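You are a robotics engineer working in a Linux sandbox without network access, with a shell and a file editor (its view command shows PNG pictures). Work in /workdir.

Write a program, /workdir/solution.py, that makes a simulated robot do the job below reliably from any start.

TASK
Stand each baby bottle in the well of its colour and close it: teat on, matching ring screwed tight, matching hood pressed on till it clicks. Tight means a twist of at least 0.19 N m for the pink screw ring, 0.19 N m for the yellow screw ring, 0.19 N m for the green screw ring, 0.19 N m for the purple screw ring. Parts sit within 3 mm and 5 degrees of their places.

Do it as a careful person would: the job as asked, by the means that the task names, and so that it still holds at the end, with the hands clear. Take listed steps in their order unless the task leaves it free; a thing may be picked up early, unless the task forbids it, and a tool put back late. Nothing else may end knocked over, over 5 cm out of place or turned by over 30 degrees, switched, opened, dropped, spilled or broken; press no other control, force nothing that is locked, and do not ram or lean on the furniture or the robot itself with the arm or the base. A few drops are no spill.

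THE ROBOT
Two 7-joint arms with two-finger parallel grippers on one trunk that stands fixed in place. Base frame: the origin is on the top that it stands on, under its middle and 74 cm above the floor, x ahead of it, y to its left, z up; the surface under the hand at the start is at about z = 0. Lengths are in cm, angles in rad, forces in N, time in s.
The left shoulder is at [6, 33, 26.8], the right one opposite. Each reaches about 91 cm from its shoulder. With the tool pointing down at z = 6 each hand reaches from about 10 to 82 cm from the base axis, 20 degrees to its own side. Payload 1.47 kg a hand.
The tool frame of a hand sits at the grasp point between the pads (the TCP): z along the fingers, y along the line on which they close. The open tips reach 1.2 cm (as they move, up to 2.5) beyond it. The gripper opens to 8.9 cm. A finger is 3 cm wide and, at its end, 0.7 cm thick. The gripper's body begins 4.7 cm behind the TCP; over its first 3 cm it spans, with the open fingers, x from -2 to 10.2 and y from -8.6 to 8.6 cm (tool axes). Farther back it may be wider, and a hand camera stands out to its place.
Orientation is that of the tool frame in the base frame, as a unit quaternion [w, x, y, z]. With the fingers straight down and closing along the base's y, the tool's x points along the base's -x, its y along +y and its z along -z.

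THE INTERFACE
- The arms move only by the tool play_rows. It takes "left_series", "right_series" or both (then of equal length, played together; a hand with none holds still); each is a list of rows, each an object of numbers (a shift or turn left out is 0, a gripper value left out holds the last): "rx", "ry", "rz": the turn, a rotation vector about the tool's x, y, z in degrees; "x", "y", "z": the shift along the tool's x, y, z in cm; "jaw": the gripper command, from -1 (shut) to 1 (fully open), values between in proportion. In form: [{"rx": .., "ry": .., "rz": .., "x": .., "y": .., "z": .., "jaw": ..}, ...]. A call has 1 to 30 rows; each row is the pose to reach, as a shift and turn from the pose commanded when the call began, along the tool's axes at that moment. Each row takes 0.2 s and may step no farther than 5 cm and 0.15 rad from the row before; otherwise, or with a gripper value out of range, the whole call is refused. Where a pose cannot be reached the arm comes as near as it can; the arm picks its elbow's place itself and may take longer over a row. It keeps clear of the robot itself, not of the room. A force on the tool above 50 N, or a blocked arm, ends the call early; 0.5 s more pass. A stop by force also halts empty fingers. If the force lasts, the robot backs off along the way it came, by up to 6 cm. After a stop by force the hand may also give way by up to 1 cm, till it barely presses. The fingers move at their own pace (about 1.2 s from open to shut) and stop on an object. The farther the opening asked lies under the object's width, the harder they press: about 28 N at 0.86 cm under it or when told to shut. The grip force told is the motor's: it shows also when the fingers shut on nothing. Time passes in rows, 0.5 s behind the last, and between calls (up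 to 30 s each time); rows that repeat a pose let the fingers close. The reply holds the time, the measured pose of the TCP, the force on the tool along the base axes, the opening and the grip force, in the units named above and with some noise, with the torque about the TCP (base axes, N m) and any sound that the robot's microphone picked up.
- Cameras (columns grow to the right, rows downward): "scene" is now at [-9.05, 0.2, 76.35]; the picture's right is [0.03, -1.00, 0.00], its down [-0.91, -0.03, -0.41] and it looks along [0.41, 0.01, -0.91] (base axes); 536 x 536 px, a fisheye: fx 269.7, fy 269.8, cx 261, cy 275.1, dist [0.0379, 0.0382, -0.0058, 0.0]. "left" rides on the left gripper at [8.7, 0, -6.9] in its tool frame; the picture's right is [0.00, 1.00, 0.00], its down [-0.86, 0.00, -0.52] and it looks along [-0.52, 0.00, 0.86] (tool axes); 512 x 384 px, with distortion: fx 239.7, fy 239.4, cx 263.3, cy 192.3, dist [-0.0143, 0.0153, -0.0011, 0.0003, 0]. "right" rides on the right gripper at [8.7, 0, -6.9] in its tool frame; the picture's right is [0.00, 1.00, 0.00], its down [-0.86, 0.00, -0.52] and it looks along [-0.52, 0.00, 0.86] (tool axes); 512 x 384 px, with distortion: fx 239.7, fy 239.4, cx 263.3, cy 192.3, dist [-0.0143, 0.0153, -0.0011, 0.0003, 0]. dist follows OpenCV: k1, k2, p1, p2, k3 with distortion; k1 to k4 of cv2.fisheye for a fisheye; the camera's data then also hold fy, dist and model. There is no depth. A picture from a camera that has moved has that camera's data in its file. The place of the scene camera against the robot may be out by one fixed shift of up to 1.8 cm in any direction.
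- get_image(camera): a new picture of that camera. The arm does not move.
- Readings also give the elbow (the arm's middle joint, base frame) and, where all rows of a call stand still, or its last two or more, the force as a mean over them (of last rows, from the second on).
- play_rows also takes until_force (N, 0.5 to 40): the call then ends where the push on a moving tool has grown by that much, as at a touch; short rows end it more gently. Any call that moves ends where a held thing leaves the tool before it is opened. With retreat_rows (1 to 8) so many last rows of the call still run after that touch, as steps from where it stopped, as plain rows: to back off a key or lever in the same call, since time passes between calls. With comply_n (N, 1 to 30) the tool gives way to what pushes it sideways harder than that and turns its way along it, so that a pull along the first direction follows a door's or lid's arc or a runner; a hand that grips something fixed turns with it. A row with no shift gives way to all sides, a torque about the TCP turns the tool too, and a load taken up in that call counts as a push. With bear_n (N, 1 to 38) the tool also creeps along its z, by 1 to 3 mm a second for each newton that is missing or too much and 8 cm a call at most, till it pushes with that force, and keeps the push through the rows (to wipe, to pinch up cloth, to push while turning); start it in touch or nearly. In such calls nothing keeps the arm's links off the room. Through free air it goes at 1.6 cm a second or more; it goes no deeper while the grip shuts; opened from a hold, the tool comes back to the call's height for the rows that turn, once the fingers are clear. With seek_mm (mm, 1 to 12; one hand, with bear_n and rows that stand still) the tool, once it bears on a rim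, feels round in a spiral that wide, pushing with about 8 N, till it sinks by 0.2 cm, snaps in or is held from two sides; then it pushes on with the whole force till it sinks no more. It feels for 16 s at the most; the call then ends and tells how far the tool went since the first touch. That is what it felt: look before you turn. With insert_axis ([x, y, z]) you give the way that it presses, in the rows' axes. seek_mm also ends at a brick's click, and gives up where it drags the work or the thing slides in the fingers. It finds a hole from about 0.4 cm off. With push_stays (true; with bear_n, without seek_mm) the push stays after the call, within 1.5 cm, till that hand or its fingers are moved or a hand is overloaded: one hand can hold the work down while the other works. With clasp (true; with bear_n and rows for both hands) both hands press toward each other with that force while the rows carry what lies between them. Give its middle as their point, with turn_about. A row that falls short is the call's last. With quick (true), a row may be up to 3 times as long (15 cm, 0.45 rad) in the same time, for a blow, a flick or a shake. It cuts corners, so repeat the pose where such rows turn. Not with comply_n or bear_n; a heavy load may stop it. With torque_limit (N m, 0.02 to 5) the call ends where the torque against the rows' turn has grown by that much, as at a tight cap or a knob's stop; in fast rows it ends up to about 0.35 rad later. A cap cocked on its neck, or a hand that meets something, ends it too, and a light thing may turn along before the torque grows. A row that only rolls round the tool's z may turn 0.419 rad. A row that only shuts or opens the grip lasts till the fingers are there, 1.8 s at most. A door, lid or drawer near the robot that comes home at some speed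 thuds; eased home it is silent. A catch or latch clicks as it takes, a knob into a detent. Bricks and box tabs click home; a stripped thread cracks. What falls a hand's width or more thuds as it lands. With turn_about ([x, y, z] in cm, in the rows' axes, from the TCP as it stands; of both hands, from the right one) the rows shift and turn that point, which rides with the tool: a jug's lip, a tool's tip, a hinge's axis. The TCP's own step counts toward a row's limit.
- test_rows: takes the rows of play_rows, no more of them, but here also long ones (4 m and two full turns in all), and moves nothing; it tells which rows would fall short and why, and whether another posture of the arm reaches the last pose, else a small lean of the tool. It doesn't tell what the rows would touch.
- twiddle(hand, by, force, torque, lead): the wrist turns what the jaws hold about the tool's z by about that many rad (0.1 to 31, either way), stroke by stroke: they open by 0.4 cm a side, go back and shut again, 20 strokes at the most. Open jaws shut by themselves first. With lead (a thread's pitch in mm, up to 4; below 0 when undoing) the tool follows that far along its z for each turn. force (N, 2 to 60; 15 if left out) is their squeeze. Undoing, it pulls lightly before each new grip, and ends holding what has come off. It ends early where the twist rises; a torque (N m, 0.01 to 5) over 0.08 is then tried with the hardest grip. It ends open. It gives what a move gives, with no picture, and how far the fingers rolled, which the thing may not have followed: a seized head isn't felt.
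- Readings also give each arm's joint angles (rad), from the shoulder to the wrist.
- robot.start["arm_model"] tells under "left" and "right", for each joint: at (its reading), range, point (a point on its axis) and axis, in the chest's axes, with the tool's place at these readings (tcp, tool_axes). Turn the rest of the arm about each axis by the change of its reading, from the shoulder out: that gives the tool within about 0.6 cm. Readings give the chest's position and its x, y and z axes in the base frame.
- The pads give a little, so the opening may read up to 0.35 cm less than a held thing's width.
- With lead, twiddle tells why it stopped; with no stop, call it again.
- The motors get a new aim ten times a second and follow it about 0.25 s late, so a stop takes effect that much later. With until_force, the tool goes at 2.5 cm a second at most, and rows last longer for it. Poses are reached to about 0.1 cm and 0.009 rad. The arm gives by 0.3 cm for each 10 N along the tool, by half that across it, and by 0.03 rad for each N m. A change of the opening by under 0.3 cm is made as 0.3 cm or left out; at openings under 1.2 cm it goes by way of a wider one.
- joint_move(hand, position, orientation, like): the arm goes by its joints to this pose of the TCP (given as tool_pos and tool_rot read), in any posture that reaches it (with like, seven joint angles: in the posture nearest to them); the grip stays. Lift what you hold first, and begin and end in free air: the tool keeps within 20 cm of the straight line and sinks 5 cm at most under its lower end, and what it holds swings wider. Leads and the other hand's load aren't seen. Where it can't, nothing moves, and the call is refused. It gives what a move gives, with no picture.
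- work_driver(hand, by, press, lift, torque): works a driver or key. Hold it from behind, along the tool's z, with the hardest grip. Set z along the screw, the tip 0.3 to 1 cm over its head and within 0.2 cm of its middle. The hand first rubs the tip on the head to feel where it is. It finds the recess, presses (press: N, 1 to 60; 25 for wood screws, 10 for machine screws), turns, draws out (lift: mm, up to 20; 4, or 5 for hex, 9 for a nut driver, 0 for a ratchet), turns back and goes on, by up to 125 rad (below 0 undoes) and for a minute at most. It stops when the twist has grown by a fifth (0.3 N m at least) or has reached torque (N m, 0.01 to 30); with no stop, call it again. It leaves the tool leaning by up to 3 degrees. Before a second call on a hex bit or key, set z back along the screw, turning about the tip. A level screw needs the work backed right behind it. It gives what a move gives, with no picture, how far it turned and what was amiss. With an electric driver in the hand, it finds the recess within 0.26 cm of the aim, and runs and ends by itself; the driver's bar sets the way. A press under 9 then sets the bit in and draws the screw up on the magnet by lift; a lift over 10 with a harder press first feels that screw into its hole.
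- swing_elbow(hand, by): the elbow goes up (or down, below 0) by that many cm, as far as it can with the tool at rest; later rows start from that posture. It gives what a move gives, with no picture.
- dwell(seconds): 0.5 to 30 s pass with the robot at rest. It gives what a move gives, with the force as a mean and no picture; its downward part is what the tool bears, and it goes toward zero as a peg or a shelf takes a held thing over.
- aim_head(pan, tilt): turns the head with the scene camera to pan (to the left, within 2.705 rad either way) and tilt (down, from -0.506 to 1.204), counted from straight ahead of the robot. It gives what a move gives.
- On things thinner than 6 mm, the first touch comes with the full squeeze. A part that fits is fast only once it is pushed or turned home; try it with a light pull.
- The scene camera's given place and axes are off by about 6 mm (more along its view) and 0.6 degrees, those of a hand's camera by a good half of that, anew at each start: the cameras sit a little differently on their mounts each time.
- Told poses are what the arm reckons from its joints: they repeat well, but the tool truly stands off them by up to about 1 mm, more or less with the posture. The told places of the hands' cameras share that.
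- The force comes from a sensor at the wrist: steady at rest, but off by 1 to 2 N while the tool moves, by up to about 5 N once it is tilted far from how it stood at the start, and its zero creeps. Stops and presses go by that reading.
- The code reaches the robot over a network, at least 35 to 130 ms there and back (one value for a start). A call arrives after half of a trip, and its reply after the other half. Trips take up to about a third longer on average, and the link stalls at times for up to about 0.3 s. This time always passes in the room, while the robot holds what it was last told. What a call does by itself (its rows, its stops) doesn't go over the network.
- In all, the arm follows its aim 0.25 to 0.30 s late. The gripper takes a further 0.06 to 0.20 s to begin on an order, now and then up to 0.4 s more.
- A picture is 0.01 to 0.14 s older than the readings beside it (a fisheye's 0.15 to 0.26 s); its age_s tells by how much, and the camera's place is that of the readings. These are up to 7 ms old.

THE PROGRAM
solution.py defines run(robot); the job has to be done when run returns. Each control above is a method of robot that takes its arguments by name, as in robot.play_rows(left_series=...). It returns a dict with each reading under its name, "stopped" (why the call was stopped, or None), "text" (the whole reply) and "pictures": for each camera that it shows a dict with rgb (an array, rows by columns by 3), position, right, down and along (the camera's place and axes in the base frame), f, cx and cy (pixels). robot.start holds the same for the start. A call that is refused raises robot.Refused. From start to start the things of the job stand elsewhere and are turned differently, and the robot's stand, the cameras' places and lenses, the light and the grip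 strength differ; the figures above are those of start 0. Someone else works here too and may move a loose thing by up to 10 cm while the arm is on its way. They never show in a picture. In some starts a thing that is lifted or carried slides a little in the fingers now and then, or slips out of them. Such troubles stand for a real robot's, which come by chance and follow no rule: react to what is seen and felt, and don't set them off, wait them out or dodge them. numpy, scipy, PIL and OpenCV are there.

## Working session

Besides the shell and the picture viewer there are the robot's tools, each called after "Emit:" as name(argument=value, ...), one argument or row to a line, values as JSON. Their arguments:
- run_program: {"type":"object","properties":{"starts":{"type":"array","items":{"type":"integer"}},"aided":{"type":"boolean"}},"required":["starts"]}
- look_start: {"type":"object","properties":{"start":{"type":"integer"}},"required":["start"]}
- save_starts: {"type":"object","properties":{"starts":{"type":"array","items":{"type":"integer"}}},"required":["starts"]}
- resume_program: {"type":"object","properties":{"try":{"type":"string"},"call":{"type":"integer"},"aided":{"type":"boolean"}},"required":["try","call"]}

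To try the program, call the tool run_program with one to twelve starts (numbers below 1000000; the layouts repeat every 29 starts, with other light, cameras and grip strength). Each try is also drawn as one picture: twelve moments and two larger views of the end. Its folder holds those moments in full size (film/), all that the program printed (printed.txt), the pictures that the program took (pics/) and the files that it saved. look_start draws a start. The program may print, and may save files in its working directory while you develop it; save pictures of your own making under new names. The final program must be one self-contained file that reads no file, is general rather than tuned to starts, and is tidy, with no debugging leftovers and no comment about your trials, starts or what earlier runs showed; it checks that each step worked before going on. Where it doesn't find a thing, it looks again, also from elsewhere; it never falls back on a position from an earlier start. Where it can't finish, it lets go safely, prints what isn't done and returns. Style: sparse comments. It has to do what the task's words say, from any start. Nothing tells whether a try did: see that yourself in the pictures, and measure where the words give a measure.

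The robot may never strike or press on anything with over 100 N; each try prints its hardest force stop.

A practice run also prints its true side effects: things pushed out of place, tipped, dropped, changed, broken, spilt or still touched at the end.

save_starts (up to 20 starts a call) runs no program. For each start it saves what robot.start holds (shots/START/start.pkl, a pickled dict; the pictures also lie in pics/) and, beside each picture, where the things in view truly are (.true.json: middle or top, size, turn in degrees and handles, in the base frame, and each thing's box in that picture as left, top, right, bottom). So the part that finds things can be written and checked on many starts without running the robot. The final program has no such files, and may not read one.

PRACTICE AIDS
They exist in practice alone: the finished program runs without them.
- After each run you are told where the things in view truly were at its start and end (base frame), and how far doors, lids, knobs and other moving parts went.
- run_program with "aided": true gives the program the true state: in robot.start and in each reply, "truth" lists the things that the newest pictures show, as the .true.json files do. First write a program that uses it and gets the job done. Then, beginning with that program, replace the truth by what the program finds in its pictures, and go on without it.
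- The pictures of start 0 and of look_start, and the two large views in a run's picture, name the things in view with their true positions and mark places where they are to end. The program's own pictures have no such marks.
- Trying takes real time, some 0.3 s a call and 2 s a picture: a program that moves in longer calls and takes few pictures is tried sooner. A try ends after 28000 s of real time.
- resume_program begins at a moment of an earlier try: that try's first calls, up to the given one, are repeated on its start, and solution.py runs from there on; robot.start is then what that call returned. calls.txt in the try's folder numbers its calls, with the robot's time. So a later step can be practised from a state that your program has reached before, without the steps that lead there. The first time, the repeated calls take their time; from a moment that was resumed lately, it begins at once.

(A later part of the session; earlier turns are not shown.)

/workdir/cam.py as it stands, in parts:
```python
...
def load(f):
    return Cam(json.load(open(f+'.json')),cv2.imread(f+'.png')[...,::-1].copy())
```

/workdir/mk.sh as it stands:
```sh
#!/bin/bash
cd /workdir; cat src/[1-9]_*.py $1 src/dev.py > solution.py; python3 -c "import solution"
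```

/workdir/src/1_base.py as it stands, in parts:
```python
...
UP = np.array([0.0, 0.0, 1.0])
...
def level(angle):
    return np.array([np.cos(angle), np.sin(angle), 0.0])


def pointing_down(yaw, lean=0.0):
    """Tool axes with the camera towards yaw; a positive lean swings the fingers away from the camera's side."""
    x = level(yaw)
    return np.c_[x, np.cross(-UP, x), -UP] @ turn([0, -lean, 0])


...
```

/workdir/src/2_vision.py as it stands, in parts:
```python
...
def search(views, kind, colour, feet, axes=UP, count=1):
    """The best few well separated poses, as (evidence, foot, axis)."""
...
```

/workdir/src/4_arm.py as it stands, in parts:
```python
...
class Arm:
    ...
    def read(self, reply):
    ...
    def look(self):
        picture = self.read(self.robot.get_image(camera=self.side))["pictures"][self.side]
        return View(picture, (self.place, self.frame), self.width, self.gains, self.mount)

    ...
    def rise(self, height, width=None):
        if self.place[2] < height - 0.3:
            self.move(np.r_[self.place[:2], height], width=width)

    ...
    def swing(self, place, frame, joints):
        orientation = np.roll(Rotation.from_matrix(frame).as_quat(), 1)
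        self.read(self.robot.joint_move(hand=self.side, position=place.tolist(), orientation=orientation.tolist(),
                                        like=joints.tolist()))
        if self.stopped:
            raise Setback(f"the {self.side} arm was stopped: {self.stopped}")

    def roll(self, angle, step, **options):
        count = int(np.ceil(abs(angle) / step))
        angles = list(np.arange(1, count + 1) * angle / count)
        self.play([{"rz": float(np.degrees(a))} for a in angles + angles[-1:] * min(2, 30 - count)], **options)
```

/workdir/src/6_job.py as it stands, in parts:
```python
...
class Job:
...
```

Emit:
run_program(
  starts=[15,26,11],
  aided=true,
)

```text
start 15: the program ran to its end; ended at 11 s after 6 calls; force stops 0; side effects: none; picture: runs/017_start15/film.png
truly, at the start (base frame, cm): pink baby bottle middle [28.9, -9.5, 5.8], turned -149.0 degrees; bottle teat middle [43.5, 52.8, 2.2], turned 63.0 degrees; yellow baby bottle middle [13.2, 65.5, 5.8], turned 105.0 degrees; bottle teat middle [15.6, 28.7, 2.2], turned -33.0 degrees; green baby bottle middle [10.4, 11.4, 5.8], turned 146.0 degrees; bottle teat middle [43.9, -10.2, 2.2], turned 123.0 degrees; purple baby bottle middle [29.4, 56.8, 5.8], turned -107.0 degrees; bottle teat middle [43.5, 36.0, 2.2], turned -2.0 degrees; pink screw ring middle [38.7, 27.8, 0.9], turned 124.0 degrees; yellow screw ring middle [17.3, 0.1, 0.9], turned -60.0 degrees; yellow bottle hood middle [46.2, 71.1, 2.3], turned -46.0 degrees; green screw ring middle [16.2, 20.3, 0.9], turned -85.0 degrees; green bottle hood middle [36.5, 17.5, 2.3], turned 42.0 degrees; purple screw ring middle [35.5, 46.2, 0.9], turned -20.0 degrees; purple bottle hood middle [42.0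, 5.7, 2.3], turned 178.0 degrees; leaflet middle [61.8, 39.7, 13.3], turned -96.0 degrees
truly, at the end (base frame, cm): pink baby bottle middle [28.9, -9.5, 5.8], turned -149.0 degrees; bottle teat middle [15.6, 28.7, 2.2], turned -33.0 degrees; green baby bottle middle [10.4, 11.4, 5.8], turned 146.0 degrees; bottle teat middle [43.9, -10.2, 2.2], turned 123.0 degrees; purple baby bottle middle [29.4, 56.8, 5.8], turned -107.0 degrees; bottle teat middle [43.5, 36.0, 2.2], turned -2.0 degrees; pink screw ring middle [38.7, 27.8, 0.9], turned 124.0 degrees; yellow screw ring middle [17.3, 0.1, 0.9], turned -60.0 degrees; yellow bottle hood middle [46.2, 71.1, 2.3], turned -46.0 degrees; green screw ring middle [16.2, 20.3, 0.9], turned -85.0 degrees; green bottle hood middle [36.5, 17.5, 2.3], turned 42.0 degrees; purple screw ring middle [35.5, 46.2, 0.9], turned -20.0 degrees; purple bottle hood middle [42.0, 5.7, 2.3], turned 178.0 degrees
^^^^^^^^^^^^^^^^^^^^^^^^^^^^
  File "solution.py", line 526, in read
    self.place, self.frame = value("tool_pos"), Rotation.from_quat(np.roll(value("tool_rot"), -1)).as_matrix()
                             ~~~~~^^^^^^^^^^^^
  File "solution.py", line 524, in value
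    return np.array(reply[f"{self.side}_{name}"], float)
                    ~~~~~^^^^^^^^^^^^^^^^^^^^^^^
KeyError: 'left_tool_pos'

start 26: the program ran to its end; ended at 12 s after 6 calls; force stops 0; side effects: none; picture: runs/017_start26/film.png
truly, at the start (base frame, cm): pink baby bottle middle [40.4, -28.4, 5.8], turned 78.0 degrees; bottle teat middle [22.1, 34.8, 2.2], turned 178.0 degrees; yellow baby bottle middle [45.5, 32.4, 5.8], turned -47.0 degrees; bottle teat middle [3.1, -21.3, 2.2], turned 154.0 degrees; green baby bottle middle [31.2, -1.7, 5.8], turned -59.0 degrees; bottle teat middle [17.5, -41.7, 2.2], turned -148.0 degrees; purple baby bottle middle [31.4, 37.0, 5.8], turned -57.0 degrees; bottle teat middle [5.1, -12.8, 2.2], turned -115.0 degrees; pink screw ring middle [31.5, -23.6, 0.9], turned 143.0 degrees; pink bottle hood middle [28.5, 10.1, 2.3], turned 153.0 degrees; yellow screw ring middle [29.4, -34.1, 0.9], turned 50.0 degrees; yellow bottle hood middle [35.2, 23.0, 2.3], turned 155.0 degrees; green screw ring middle [10.5, 11.1, 0.9], turned 48.0 degrees; green bottle hood middle [39.4, -44.1, 2.3], turned -142.0 degrees; purple screw ring middle [25.6, 26.5, 0.9], turned 99.0 degrees; purple bottle hood middle [39.5, 6.9, 2.3], turned -5.0 degrees
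truly, at the end (base frame, cm): pink baby bottle middle [40.4, -28.4, 5.8], turned 78.0 degrees; bottle teat middle [22.1, 34.8, 2.2], turned 178.0 degrees; yellow baby bottle middle [45.5, 32.4, 5.8], turned -47.0 degrees; bottle teat middle [3.1, -21.3, 2.2], turned 154.0 degrees; green baby bottle middle [31.2, -1.7, 5.8], turned -59.0 degrees; bottle teat middle [17.5, -41.7, 2.2], turned -148.0 degrees; purple baby bottle middle [31.4, 37.0, 5.8], turned -57.0 degrees; bottle teat middle [5.1, -12.8, 2.2], turned -115.0 degrees; pink screw ring middle [31.5, -23.6, 0.9], turned 143.0 degrees; pink bottle hood middle [28.5, 10.1, 2.3], turned 153.0 degrees; yellow screw ring middle [29.4, -34.1, 0.9], turned 50.0 degrees; yellow bottle hood middle [35.2, 23.0, 2.3], turned 155.0 degrees; green screw ring middle [10.5, 11.1, 0.9], turned 48.0 degrees; green bottle hood middle [39.4, -44.1, 2.3], turned -142.0 degrees; purple screw ring middle [25.6, 26.5, 0.9], turned 99.0 degrees; purple bottle hood middle [39.5, 6.9, 2.3], turned -5.0 degrees
^^^^^^^^^^^^^^^^^^^^^^^^^^^^
  File "solution.py", line 526, in read
    self.place, self.frame = value("tool_pos"), Rotation.from_quat(np.roll(value("tool_rot"), -1)).as_matrix()
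                             ~~~~~^^^^^^^^^^^^
  File "solution.py", line 524, in value
    return np.array(reply[f"{self.side}_{name}"], float)
                    ~~~~~^^^^^^^^^^^^^^^^^^^^^^^
KeyError: 'left_tool_pos'

start 11: the program ran to its end; ended at 11 s after 6 calls; force stops 0; side effects: none; picture: runs/017_start11/film.png
truly, at the start (base frame, cm): pink baby bottle middle [12.9, 7.4, 5.8], turned -119.0 degrees; bottle teat middle [29.0, 70.4, 2.2], turned 155.0 degrees; bottle teat middle [33.5, 43.6, 2.2], turned 157.0 degrees; green baby bottle middle [37.3, -2.1, 5.8], turned -81.0 degrees; bottle teat middle [43.7, 15.8, 2.2], turned 90.0 degrees; purple baby bottle middle [37.9, 51.4, 5.8], turned -179.0 degrees; bottle teat middle [34.5, 28.0, 2.2], turned -27.0 degrees; pink screw ring middle [39.9, -10.6, 0.9], turned -103.0 degrees; pink bottle hood middle [42.8, 35.2, 2.3], turned -25.0 degrees; yellow screw ring middle [25.2, -15.4, 0.9], turned 36.0 degrees; yellow bottle hood middle [5.7, 49.5, 2.3], turned -55.0 degrees; green screw ring middle [48.1, 62.8, 0.9], turned -40.0 degrees; green bottle hood middle [24.1, 0.9, 2.3], turned -91.0 degrees; purple screw ring middle [28.3, 57.8, 0.9], turned -39.0 degrees; purple bottle hood middle [46.7, 9.2, 2.3], turned -92.0 degrees; leaflet middle [58.6, 35.0, 13.3], turned -88.0 degrees
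truly, at the end (base frame, cm): pink baby bottle middle [12.9, 7.4, 5.8], turned -119.0 degrees; bottle teat middle [29.0, 70.4, 2.2], turned 155.0 degrees; bottle teat middle [33.5, 43.6, 2.2], turned 157.0 degrees; green baby bottle middle [37.3, -2.1, 5.8], turned -81.0 degrees; bottle teat middle [43.7, 15.8, 2.2], turned 90.0 degrees; purple baby bottle middle [37.9, 51.4, 5.8], turned -179.0 degrees; bottle teat middle [34.5, 28.0, 2.2], turned -27.0 degrees; pink screw ring middle [39.9, -10.6, 0.9], turned -103.0 degrees; pink bottle hood middle [42.8, 35.2, 2.3], turned -25.0 degrees; yellow screw ring middle [25.2, -15.4, 0.9], turned 36.0 degrees; green bottle hood middle [24.1, 0.9, 2.3], turned -91.0 degrees; purple screw ring middle [28.3, 57.8, 0.9], turned -39.0 degrees; purple bottle hood middle [46.7, 9.2, 2.3], turned -92.0 degrees
^^^^^^^^^^^^^^^^^^^^^^^^^^^^
  File "solution.py", line 526, in read
    self.place, self.frame = value("tool_pos"), Rotation.from_quat(np.roll(value("tool_rot"), -1)).as_matrix()
                             ~~~~~^^^^^^^^^^^^
  File "solution.py", line 524, in value
    return np.array(reply[f"{self.side}_{name}"], float)
                    ~~~~~^^^^^^^^^^^^^^^^^^^^^^^
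KeyError: 'left_tool_pos'
```

```bash
cd /workdir; sed -i 's/picture = self.read(self.robot.get_image(camera=self.side))\["pictures"\]\[self.side\]/picture = self.robot.get_image(camera=self.side)["pictures"][self.side]/' src/4_arm.py; ./mk.sh; ls runs/017_start15 runs/017_start15/pics
```

```text
runs/017_start15:
calls.txt
film
film.png
log.pkl
notes.txt
pics
printed.txt
solution.py

runs/017_start15/pics:
000_left.json
000_left.png
000_right.json
000_right.png
000_scene.json
000_scene.png
007_left.json
007_left.png
```

Emit:
run_program(
  starts=[15],
  aided=true,
)

```text
start 15: the program ran to its end; ended at 34 s after 26 calls; force stops 0; side effects: none; picture: runs/018_start15/film.png
truly, at the start (base frame, cm): pink baby bottle middle [28.9, -9.5, 5.8], turned -149.0 degrees; bottle teat middle [43.5, 52.8, 2.2], turned 63.0 degrees; yellow baby bottle middle [13.2, 65.5, 5.8], turned 105.0 degrees; bottle teat middle [15.6, 28.7, 2.2], turned -33.0 degrees; green baby bottle middle [10.4, 11.4, 5.8], turned 146.0 degrees; bottle teat middle [43.9, -10.2, 2.2], turned 123.0 degrees; purple baby bottle middle [29.4, 56.8, 5.8], turned -107.0 degrees; bottle teat middle [43.5, 36.0, 2.2], turned -2.0 degrees; pink screw ring middle [38.7, 27.8, 0.9], turned 124.0 degrees; yellow screw ring middle [17.3, 0.1, 0.9], turned -60.0 degrees; yellow bottle hood middle [46.2, 71.1, 2.3], turned -46.0 degrees; green screw ring middle [16.2, 20.3, 0.9], turned -85.0 degrees; green bottle hood middle [36.5, 17.5, 2.3], turned 42.0 degrees; purple screw ring middle [35.5, 46.2, 0.9], turned -20.0 degrees; purple bottle hood middle [42.0, 5.7, 2.3], turned 178.0 degrees; leaflet middle [61.8, 39.7, 13.3], turned -96.0 degrees
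truly, at the end (base frame, cm): pink baby bottle middle [28.9, -9.5, 5.8], turned -149.0 degrees; bottle teat middle [43.5, 52.8, 2.2], turned 63.0 degrees; yellow baby bottle middle [13.2, 65.5, 5.8], turned 105.0 degrees; bottle teat middle [15.6, 28.7, 2.2], turned -33.0 degrees; green baby bottle middle [10.4, 11.4, 5.8], turned 146.0 degrees; bottle teat middle [43.9, -10.2, 2.2], turned 123.0 degrees; purple baby bottle middle [29.4, 56.8, 5.8], turned -107.0 degrees; bottle teat middle [43.5, 36.0, 2.2], turned -2.0 degrees; pink screw ring middle [38.7, 27.8, 0.9], turned 124.0 degrees; pink bottle hood middle [15.1, 53.4, 2.3], turned 146.0 degrees; yellow screw ring middle [17.3, 0.1, 0.9], turned -60.0 degrees; yellow bottle hood middle [46.2, 71.1, 2.3], turned -46.0 degrees; green screw ring middle [16.2, 20.3, 0.9], turned -85.0 degrees; green bottle hood middle [36.5, 17.5, 2.3], turned 42.0 degrees; purple screw ring middle [35.5, 46.2, 0.9], turned -20.0 degrees; purple bottle hood middle [42.0, 5.7, 2.3], turned 178.0 degrees
  ~~~~~~~~~~~^^
  File "solution.py", line 810, in prepare
    views[arm] += self.calibrate(arm)
                  ~~~~~~~~~~~~~~^^^^^
  File "solution.py", line 773, in calibrate
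    arm.move(spot + UP * height, frame)
    ~~~~~~~~^^^^^^^^^^^^^^^^^^^^^^^^^^^
  File "solution.py", line 575, in move
    raise Setback(f"the {self.side} hand fell short")
<run_path>.Setback: the right hand fell short
```

```bash
cd /workdir; cat > lg.py <<'E'
import pickle,sys,glob,numpy as np
from scipy.spatial.transform import Rotation as Rot
np.set_printoptions(precision=2,suppress=True,linewidth=220)
def last(s=None):
    return sorted(glob.glob('runs/*' if s is None else f'runs/*_start{s}'))[-1]
def rd(d):
    d=d if '/' in d else (last(d) if d!='-' else last())
    return d,*pickle.load(open(d+'/log.pkl','rb'))
def Rq(q): return Rot.from_quat(np.roll(q,-1)).as_matrix()
def line(i,n,a,r,truth=None):
    if 'refused' in r: return f'{i} {n} REFUSED {r["refused"][:200]}'
    h=a.get('hand') or a.get('camera') or ('left' if 'left_series' in a else 'right')
    if n=='get_image': s=f'{i} img {h}'
    elif n=='test_rows': s=f'{i} test {r["text"][:200]}'
    else:
        R=Rq(r[h+'_tool_rot']); o={k:v for k,v in a.items() if not k.endswith('series') and k not in('hand','position','orientation','like')}
        ex=[x[:150] for x in r['text'].split('\n') if not x.startswith(('left','right','chest','head','time_s','taken'))]
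        s=f'{i} {n[:4]} {h[0]} n{len(a.get(h+"_series",[]))} t{r["time_s"]:.0f} {np.array(r[h+"_tool_pos"])} yaw{np.degrees(np.arctan2(R[1,1],R[0,1]))+90:.0f} ln{np.degrees(np.arccos(min(1,-R[2,2]))):.0f} F{r[h+"_ft_force"]} Tz{r[h+"_torque"][2]} w{r[h+"_grip_width"]}/{r[h+"_grip_force"]}'+(f' J{np.round(r[h+"_joint angles"],1)}' if JJ else '')+f' {o or ""} {ex or ""}'
    if truth: s+=' '+' '.join(f'{t["centre"]}/{t["tilt"]}/{t["yaw"]:.0f}' for t in r.get('truth',[]) if truth in t['name'] and (n=='get_image' or 'test' in n or np.hypot(*(np.array(t['centre'][:2])-r[h+'_tool_pos'][:2]))<25))
    return s
JJ=False
if __name__=='__main__':
    JJ='-j' in sys.argv; A=[x for x in sys.argv if x!='-j']
    d,first,L=rd(A[1]); a=int(A[2]) if len(A)>2 else 0; b=int(A[3]) if len(A)>3 else len(L)
    notes=open(d+'/notes.txt').read().split('\n')
    for i,(n,ar,r) in enumerate(L,1):
        if a<=i<=b:
            print(line(i,n,ar,r,A[4] if len(A)>4 else None))
            for x in notes:
                if x.startswith(f'[{i}] ') and ' test ' not in x[:12]: print('     ',x[:250])
E
python3 lg.py 15 20 30 -j; python3 - <<'E'
from lg import *
d,first,L=rd('15')
for i,(n,a,r) in enumerate(L):
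    if n=='get_image':
        h=a['camera']; p=r['pictures'][h]; q=L[i-1][2]; R=Rq(q[h+'_tool_rot']); print(h,(np.array(p['position'])-q[h+'_tool_pos'])@R,np.array(p['along'])@R*100,p['age_s'],list(r.keys()))
E
```

```text
20 join r n0 t26 [19.56 -3.89 37.59] yaw65 ln31 F[0.6, 0.2, -0.4] Tz0.04 w8.88/0.1 J[ 1.1 -1.   0.   2.6  0.   1.  -0. ]  
21 play r n2 t27 [19.61 -3.92 37.58] yaw65 ln31 F[0.5, 0.3, -0.4] Tz0.03 w8.88/0.1 J[ 1.1 -1.   0.   2.6  0.   1.  -0. ]  
22 img right
23 join r n0 t32 [23.67 24.32 34.01] yaw-62 ln0 F[0.2, 0.4, -0.3] Tz0.0 w8.88/0.1 J[ 1.3  0.5  0.   1.1 -0.   1.6  2.4]  
24 play r n5 t33 [23.68 24.31 19.98] yaw-62 ln0 F[0.1, -0.2, -0.1] Tz0.0 w8.88/0.1 J[ 1.2  0.5  0.   1.5 -0.   1.2  2.4]  
25 img right
26 play r n13 t34 [23.69 24.3  20.41] yaw-59 ln0 F[0.5, 0.1, 0.2] Tz0.0 w8.88/0.0 J[ 1.2  0.5  0.   1.5 -0.   1.2  2.3]  
left [ 8.63 -0.05 -6.78] [-51.74  -0.1   85.57] 0.048 ['stopped', 'text', 'taken', 'truth', 'pictures']
left [ 8.65 -0.   -6.82] [-51.62   0.12  85.65] 0.028 ['stopped', 'text', 'taken', 'truth', 'pictures']
left [ 8.63  0.03 -6.83] [-51.69   0.15  85.61] 0.054 ['stopped', 'text', 'taken', 'truth', 'pictures']
right [ 8.75 -0.07 -6.86] [-51.75   0.05  85.57] 0.046 ['stopped', 'text', 'taken', 'truth', 'pictures']
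right [ 8.8 -0.  -6.8] [-51.67  -0.02  85.62] 0.03 ['stopped', 'text', 'taken', 'truth', 'pictures']
right [ 8.72  0.09 -6.85] [-51.57  -0.04  85.68] 0.036 ['stopped', 'text', 'taken', 'truth', 'pictures']
right [ 8.79 -0.09 -6.79] [-51.7    0.25  85.6 ] 0.038 ['stopped', 'text', 'taken', 'truth', 'pictures']
```

```bash
cd /workdir; python3 - <<'E'
from lg import *
d,first,L=rd('15')
print(L[-1][2]['text']); print(L[-1][2]['stopped']); print(L[-1][1]['right_series'][:2]); print(L[-2][2]['text']);print(L[-3][2]['text'])
E
cat runs/018_start15/calls.txt | tail -5
```

```text
time_s: 34.0
left_tool_pos: [17.27, 73.44, 38.02]
left_tool_rot: [-0.001, 0.795, 0.607, 0.0]
left_ft_force: [-0.1, -0.3, -0.3]
left_torque: [0.03, 0.0, 0.01]
left_grip_width: 8.88
left_grip_force: 0.1
left_joint angles: [-1.248, -0.185, -0.044, 1.803, -0.01, 1.524, 0.012]
left_elbow: [5.69, 32.91, 56.6]
right_tool_pos: [23.69, 24.3, 20.41]
right_tool_rot: [0.0, 0.873, -0.489, 0.001]
right_ft_force: [0.5, 0.1, 0.2]
right_torque: [-0.01, 0.06, 0.0]
right_grip_width: 8.88
right_grip_force: 0.0
right_joint angles: [1.239, 0.461, 0.042, 1.494, -0.021, 1.189, 2.306]
right_elbow: [11.61, -16.2, 50.7]
right hand out of reach, approached as far as the arm can: row 1 (row 1: the arm would meet the other arm; short by 0.3 cm and 0.052 rad)
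right joints allow a turn about the tool's z of: [0.524, 0.0]
chest position: [0.03, -0.02, 26.79]
chest axes: [[1.0, 0.0, 0.0], [0.0, 1.0, 0.0], [0.0, 0.0, 1.0]]
head pan, tilt: [0.466, 1.182]
None
[{'x': -1.7085045898808368e-05, 'y': -0.0010956729444308846, 'z': -0.6938464378554181, 'rx': 0.002360765121445978, 'ry': -0.009505480323189602, 'rz': -6.935148271046779}, {'x': -3.417009180075484e-05, 'y': -0.0021913458888634264, 'z': -1.3876928757108398, 'rx': 0.004721530242891963, 'ry': -0.019010960646379207, 'rz': -13.870296542093557}]
taken
time_s: 33.1
left_tool_pos: [17.27, 73.44, 38.02]
left_tool_rot: [-0.001, 0.795, 0.607, 0.0]
left_ft_force: [-0.1, -0.2, -0.3]
left_torque: [0.02, -0.01, 0.0]
left_grip_width: 8.88
left_grip_force: 0.0
left_joint angles: [-1.248, -0.185, -0.044, 1.801, -0.01, 1.524, 0.012]
left_elbow: [5.69, 32.91, 56.6]
right_tool_pos: [23.68, 24.31, 19.98]
right_tool_rot: [0.0, 0.856, -0.517, 0.001]
right_ft_force: [0.1, -0.2, -0.1]
right_torque: [0.05, 0.01, 0.0]
right_grip_width: 8.88
right_grip_force: 0.1
right_joint angles: [1.246, 0.464, 0.031, 1.499, -0.016, 1.18, 2.367]
right_elbow: [11.5, -15.99, 50.6]
right joints allow a turn about the tool's z of: [0.349, 0.0]
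chest position: [0.03, -0.02, 26.79]
chest axes: [[1.0, 0.0, 0.0], [0.0, 1.0, 0.0], [0.0, 0.0, 1.0]]
head pan, tilt: [0.466, 1.182]
22 26.6 s get_image
23 31.6 s joint_move
24 33.1 s play_rows
25 33.2 s get_image
26 34.0 s play_rows
```

```bash
cd /workdir; cat > e6.py <<'E'

import re
def run(robot):
    job=Job(robot); L,R=job.arms
    for a in job.arms: a.rise(36)
    def probe(arm,start,goal,yaw,lean=0):
        F=pointing_down(yaw,lean); mid=pointing_down(yaw0+(yaw-yaw0)/2)
        rows=arm.rows([(np.r_[start[:2],30],mid),(start,F)]+[(start+(goal-start)*s,F) for s in np.linspace(0,1,28)[1:]])
        t=robot.test_rows(**{arm.side+'_series':rows})['text']
        m=re.search(r'row (\d+): ([^;]*); short by ([\d.]+)',t)
        if not m: return 'ok'
        n=int(m[1]); why=m[2]
        tag='O' if 'other' in why else 'J' if 'joint' in why else 'S' if 'itself' in why else why
        if n<3: return f'r{n}{tag}'
        return f'{np.linalg.norm(goal-start)*(1-(n-2)/27)+float(m[3]):.1f}{tag}'
    for hd,r,z in ((75,42,38),(20,45,45),(150,42,38)):
        p=L.chain.base+r*level(np.radians(hd))+UP*z; job.swing(L,p,pointing_down(np.radians(hd))); L.parked=True
        yaw0=np.radians(70); job.swing(R,np.array([26.,12,34]),pointing_down(yaw0))
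        print('left parked',hd,L.joints)
        for zz in(3,10,20):
            g=np.array([6,33.,zz]); s=g+27*level(np.radians(-45))
            print(' z',zz,[(d,probe(R,s,g,np.radians(d))) for d in(-75,-45,0,45,90,135,180,215)])
    print(robot.test_rows(right_series=R.rows([(np.array([6,33.,10]),R.frame)]))['text'])
E
./mk.sh e6.py
```

```text
(no output)
```

Emit:
run_program(
  starts=[15],
  aided=true,
)

```text
start 15: the program ran to its end; ended at 37 s after 84 calls; force stops 0; side effects: none; picture: runs/019_start15/film.png
truly, at the start (base frame, cm): pink baby bottle middle [28.9, -9.5, 5.8], turned -149.0 degrees; bottle teat middle [43.5, 52.8, 2.2], turned 63.0 degrees; yellow baby bottle middle [13.2, 65.5, 5.8], turned 105.0 degrees; bottle teat middle [15.6, 28.7, 2.2], turned -33.0 degrees; green baby bottle middle [10.4, 11.4, 5.8], turned 146.0 degrees; bottle teat middle [43.9, -10.2, 2.2], turned 123.0 degrees; purple baby bottle middle [29.4, 56.8, 5.8], turned -107.0 degrees; bottle teat middle [43.5, 36.0, 2.2], turned -2.0 degrees; pink screw ring middle [38.7, 27.8, 0.9], turned 124.0 degrees; yellow screw ring middle [17.3, 0.1, 0.9], turned -60.0 degrees; yellow bottle hood middle [46.2, 71.1, 2.3], turned -46.0 degrees; green screw ring middle [16.2, 20.3, 0.9], turned -85.0 degrees; green bottle hood middle [36.5, 17.5, 2.3], turned 42.0 degrees; purple screw ring middle [35.5, 46.2, 0.9], turned -20.0 degrees; purple bottle hood middle [42.0, 5.7, 2.3], turned 178.0 degrees; leaflet middle [61.8, 39.7, 13.3], turned -96.0 degrees
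truly, at the end (base frame, cm): pink baby bottle middle [28.9, -9.5, 5.8], turned -149.0 degrees; bottle teat middle [43.5, 52.8, 2.2], turned 63.0 degrees; yellow baby bottle middle [13.2, 65.5, 5.8], turned 105.0 degrees; bottle teat middle [15.6, 28.7, 2.2], turned -33.0 degrees; green baby bottle middle [10.4, 11.4, 5.8], turned 146.0 degrees; bottle teat middle [43.9, -10.2, 2.2], turned 123.0 degrees; purple baby bottle middle [29.4, 56.8, 5.8], turned -107.0 degrees; bottle teat middle [43.5, 36.0, 2.2], turned -2.0 degrees; pink screw ring middle [38.7, 27.8, 0.9], turned 124.0 degrees; yellow screw ring middle [17.3, 0.1, 0.9], turned -60.0 degrees; yellow bottle hood middle [46.2, 71.1, 2.3], turned -46.0 degrees; green screw ring middle [16.2, 20.3, 0.9], turned -85.0 degrees; green bottle hood middle [36.5, 17.5, 2.3], turned 42.0 degrees; purple screw ring middle [35.5, 46.2, 0.9], turned -20.0 degrees; purple bottle hood middle [42.0, 5.7, 2.3], turned 178.0 degrees
left parked 75 [-1.24 -0.18 -0.06  1.8  -0.01  1.52  0.01]
 z 3 [(-75, '16.2O'), (-45, '16.2O'), (0, '16.2O'), (45, '16.2O'), (90, '16.2O'), (135, "17.6the arm would meet the robot's body"), (180, '16.2O'), (215, '16.2O')]
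 z 10 [(-75, '17.1O'), (-45, '17.1O'), (0, '17.2O'), (45, '17.2O'), (90, '17.1O'), (135, '17.2O'), (180, '17.1O'), (215, '17.1O')]
 z 20 [(-75, '18.8O'), (-45, '18.8O'), (0, '19.2O'), (45, '20.5O'), (90, '20.7O'), (135, '23.5O'), (180, '19.3O'), (215, '21.1O')]
left parked 20 [-0.54 -0.01  0.19  1.41  0.    1.74 -0.  ]
 z 3 [(-75, '17.2O'), (-45, '17.3O'), (0, '17.3O'), (45, '17.3O'), (90, '17.3O'), (135, '17.5O'), (180, '17.3O'), (215, '17.4O')]
 z 10 [(-75, '17.5O'), (-45, '17.5O'), (0, '17.5O'), (45, '18.6O'), (90, '17.9O'), (135, '17.4O'), (180, '17.4O'), (215, '17.4O')]
 z 20 [(-75, '18.3O'), (-45, '19.5O'), (0, '19.0O'), (45, '21.9O'), (90, '18.7O'), (135, '24.5O'), (180, '19.8O'), (215, '21.1O')]
left parked 150 [-2.52 -0.18 -0.09  1.8  -0.02  1.52  0.01]
 z 3 [(-75, "12.5the arm would meet the robot's body"), (-45, "12.4the arm would meet the robot's body"), (0, "13.1the arm would meet the robot's body"), (45, "16.3the arm would meet the robot's body"), (90, "12.6the arm would meet the robot's body"), (135, "17.8the arm would meet the robot's body"), (180, "13.1the arm would meet the robot's body"), (215, "16.3the arm would meet the robot's body")]
 z 10 [(-75, '12.5O'), (-45, '12.5O'), (0, "12.6the arm would meet the robot's body"), (45, "15.3the arm would meet the robot's body"), (90, '11.9O'), (135, '17.9O'), (180, "12.6the arm would meet the robot's body"), (215, "15.3the arm would meet the robot's body")]
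 z 20 [(-75, '12.5O'), (-45, '12.9O'), (0, '12.5O'), (45, '16.1O'), (90, '13.4O'), (135, '18.1O'), (180, '13.0O'), (215, '15.6O')]
right hand would fall short: row 1 (row 1: the arm would meet the other arm; short by 19.3 cm and 0.0 rad; no clear posture reaches the last pose from here)
```

View /workdir/runs/019_start15/film.png

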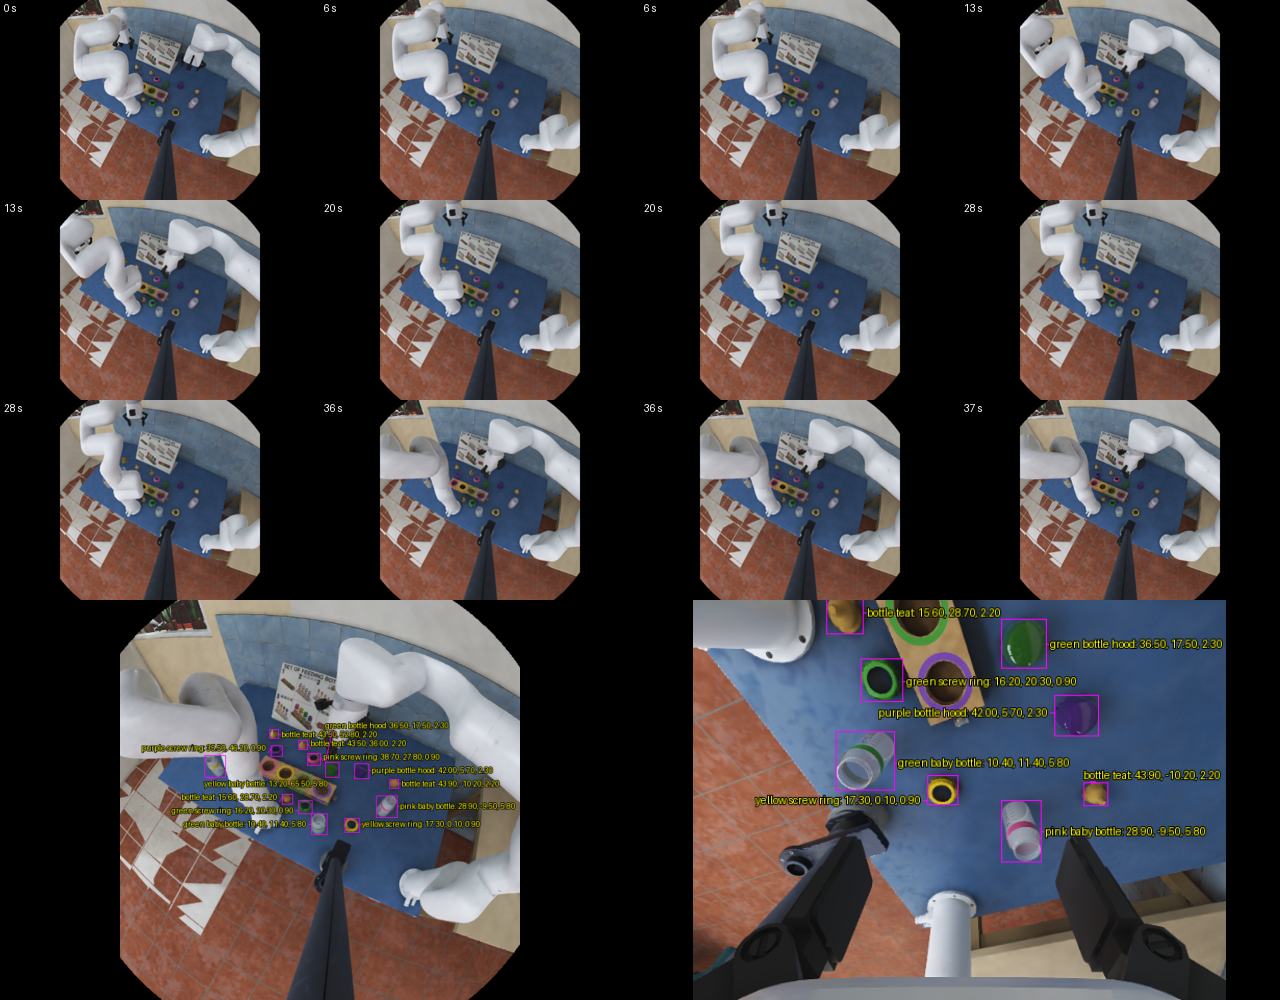

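```bash
cd /workdir; cat > e6.py <<'E'

import re
def run(robot):
    job=Job(robot); L,R=job.arms
    for a in job.arms: a.rise(36)
    def probe(arm,start,goal,yaw,lean=0):
        F=pointing_down(yaw,lean); mid=pointing_down(yaw0+(yaw-yaw0)/2)
        rows=arm.rows([(np.r_[start[:2],30],mid),(start,F)]+[(start+(goal-start)*s,F) for s in np.linspace(0,1,28)[1:]])
        t=robot.test_rows(**{arm.side+'_series':rows})['text']
        m=re.search(r'row (\d+): ([^;]*); short by ([\d.]+)',t)
        if not m: return 'ok'
        n=int(m[1]); why=m[2]
        tag='O' if 'other' in why else 'J' if 'joint' in why else 'S' if 'itself' in why else 'B' if 'body' in why else why
        if n<3: return f'r{n}{tag}'
        return f'{np.linalg.norm(goal-start)*(1-(n-2)/27)+float(m[3]):.1f}{tag}'
    for P,W,sg,hds in((L,R,1,((165,30,45),(135,30,45),(135,50,45),(105,30,45),(75,30,45),(-165,30,45))),(R,L,-1,((165,30,45),(135,30,45),(105,30,45)))):
      for hd,r,z in hds:
        if hd<-90: continue
        p=P.chain.base+r*level(np.radians(hd*sg))+UP*z; job.swing(P,p,pointing_down(np.radians(hd*sg))); P.parked=True
        yaw0=np.radians(70*sg); job.swing(W,np.array([26.,2*sg,34]),pointing_down(yaw0))
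        print(P.side,'parked',hd,r,P.joints[:4])
        for zz in(3,10,19):
            g=np.array([6,33.*sg,zz]); s=g+27*level(np.radians(-45*sg))
            print(' z',zz,' '.join(f'{d}/{ln}:'+probe(W,s,g,np.radians(d*sg),np.radians(ln)) for d,ln in((-45,0),(-45,10),(-45,20),(0,20),(135,-20),(135,-32),(135,-45),(105,-45),(90,-45))))
E
./mk.sh e6.py
```

```text
(no output)
```

Emit:
run_program(
  starts=[0],
  aided=true,
)

```text
start 0: the program ran to its end; ended at 94 s after 241 calls; force stops 0; side effects: none; picture: runs/020_start0/film.png
truly, at the start (base frame, cm): pink baby bottle middle [52.7, -27.6, 5.8], turned 43.0 degrees; bottle teat middle [21.4, 38.7, 2.2], turned -135.0 degrees; yellow baby bottle middle [32.6, 26.2, 5.8], turned -28.0 degrees; bottle teat middle [18.7, -21.4, 2.2], turned -134.0 degrees; green baby bottle middle [9.5, -11.4, 5.8], turned 1.0 degrees; bottle teat middle [33.0, -10.7, 2.2], turned -52.0 degrees; purple baby bottle middle [41.8, 19.4, 5.8], turned 0.0 degrees; bottle teat middle [8.3, 18.9, 2.2], turned 135.0 degrees; pink screw ring middle [35.6, -20.5, 0.9], turned 109.0 degrees; pink bottle hood middle [32.7, 14.9, 2.3], turned -77.0 degrees; yellow screw ring middle [30.2, -42.7, 0.9], turned 113.0 degrees; yellow bottle hood middle [42.4, 6.7, 2.3], turned -77.0 degrees; green screw ring middle [34.3, 2.3, 0.9], turned -90.0 degrees; green bottle hood middle [42.3, -48.3, 2.3], turned 76.0 degrees; purple screw ring middle [17.9, 28.8, 0.9], turned 16.0 degrees; purple bottle hood middle [43.0, -3.4, 2.3], turned -75.0 degrees
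truly, at the end (base frame, cm): pink baby bottle middle [52.7, -27.6, 5.8], turned 43.0 degrees; bottle teat middle [21.4, 38.7, 2.2], turned -135.0 degrees; yellow baby bottle middle [32.6, 26.2, 5.8], turned -28.0 degrees; bottle teat middle [18.7, -21.4, 2.2], turned -134.0 degrees; green baby bottle middle [9.5, -11.4, 5.8], turned 1.0 degrees; bottle teat middle [33.0, -10.7, 2.2], turned -52.0 degrees; purple baby bottle middle [41.8, 19.4, 5.8], turned 0.0 degrees; bottle teat middle [8.3, 18.9, 2.2], turned 135.0 degrees; pink screw ring middle [35.6, -20.5, 0.9], turned 109.0 degrees; pink bottle hood middle [32.7, 14.9, 2.3], turned -77.0 degrees; yellow screw ring middle [30.2, -42.7, 0.9], turned 113.0 degrees; yellow bottle hood middle [42.4, 6.7, 2.3], turned -77.0 degrees; green screw ring middle [34.3, 2.3, 0.9], turned -90.0 degrees; green bottle hood middle [42.3, -48.3, 2.3], turned 76.0 degrees; purple screw ring middle [17.9, 28.8, 0.9], turned 16.0 degrees; purple bottle hood middle [43.0, -3.4, 2.3], turned -75.0 degrees
O 105/-45:11.7O 90/-45:11.5O
left parked 135 50 [-2.24  0.19 -0.14  1.16]
 z 3 -45/0:12.4B -45/10:10.8B -45/20:9.1B 0/20:12.5B 135/-20:14.0B 135/-32:11.5B 135/-45:9.0B 105/-45:10.2B 90/-45:11.9B
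 z 10 -45/0:12.5O -45/10:11.0O -45/20:9.4O 0/20:11.9B 135/-20:13.9O 135/-32:11.5O 135/-45:8.9O 105/-45:9.5O 90/-45:10.8B
 z 19 -45/0:12.6O -45/10:11.1O -45/20:9.4O 0/20:11.4O 135/-20:13.7O 135/-32:11.1O 135/-45:8.1O 105/-45:10.2O 90/-45:11.5O
left parked 105 30 [-1.77 -0.51 -0.04  1.87]
 z 3 -45/0:15.9O -45/10:11.1O -45/20:9.2B 0/20:12.6B 135/-20:14.1B 135/-32:11.5B 135/-45:9.0B 105/-45:10.4B 90/-45:11.9B
 z 10 -45/0:18.5O -45/10:14.3O -45/20:10.0O 0/20:12.2O 135/-20:13.8O 135/-32:11.4O 135/-45:8.8O 105/-45:9.5B 90/-45:10.7B
 z 19 -45/0:18.7O -45/10:17.2O -45/20:15.3O 0/20:15.9O 135/-20:20.4O 135/-32:18.7O 135/-45:16.0O 105/-45:16.1O 90/-45:16.3O
left parked 75 30 [-1.27 -0.5  -0.02  1.87]
 z 3 -45/0:17.5O -45/10:13.0O -45/20:9.3B 0/20:12.6B 135/-20:14.1B 135/-32:11.5B 135/-45:9.1B 105/-45:10.1B 90/-45:11.8B
 z 10 -45/0:18.2O -45/10:14.3O -45/20:12.0O 0/20:13.0O 135/-20:14.1O 135/-32:15.1O 135/-45:12.8O 105/-45:12.4O 90/-45:12.2O
 z 19 -45/0:19.9O -45/10:17.9O -45/20:16.1O 0/20:16.9O 135/-20:21.6O 135/-32:19.0O 135/-45:16.4O 105/-45:16.4O 90/-45:16.5O
right parked 165 30 [-2.78 -0.5  -0.06  1.86]
 z 3 -45/0:12.3B -45/10:10.7B -45/20:9.1B 0/20:12.5B 135/-20:14.0B 135/-32:11.5B 135/-45:8.9B 105/-45:10.5B 90/-45:12.0B
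 z 10 -45/0:15.1O -45/10:10.9O -45/20:9.3O 0/20:11.6B 135/-20:13.8O 135/-32:11.4O 135/-45:8.6O 105/-45:9.5B 90/-45:10.9B
 z 19 -45/0:16.9O -45/10:12.5O -45/20:10.6O 0/20:11.4O 135/-20:15.2O 135/-32:14.1O 135/-45:11.6O 105/-45:11.9O 90/-45:11.9O
right parked 135 30 [-2.28 -0.5  -0.05  1.87]
 z 3 -45/0:12.4B -45/10:10.9B -45/20:9.2B 0/20:12.6B 135/-20:14.1B 135/-32:11.5B 135/-45:9.0B 105/-45:10.5B 90/-45:12.0B
 z 10 -45/0:15.6O -45/10:11.0O -45/20:9.4O 0/20:11.8B 135/-20:13.9O 135/-32:11.5O 135/-45:8.8O 105/-45:9.5O 90/-45:10.9B
 z 19 -45/0:19.2O -45/10:14.6O -45/20:11.4O 0/20:13.2O 135/-20:14.9O 135/-32:14.4O 135/-45:11.9O 105/-45:11.8O 90/-45:11.5O
right parked 105 30 [-1.77 -0.5  -0.04  1.87]
 z 3 -45/0:16.0O -45/10:11.2O -45/20:9.2B 0/20:12.5B 135/-20:14.1B 135/-32:11.5B 135/-45:9.0B 105/-45:10.5B 90/-45:12.0B
 z 10 -45/0:18.5O -45/10:14.4O -45/20:10.0O 0/20:12.2O 135/-20:13.7O 135/-32:11.4O 135/-45:8.9O 105/-45:9.5B 90/-45:10.9B
 z 19 -45/0:18.9O -45/10:17.3O -45/20:15.4O 0/20:15.9O 135/-20:20.5O 135/-32:18.9O 135/-45:16.1O 105/-45:16.1O 90/-45:16.4O
```

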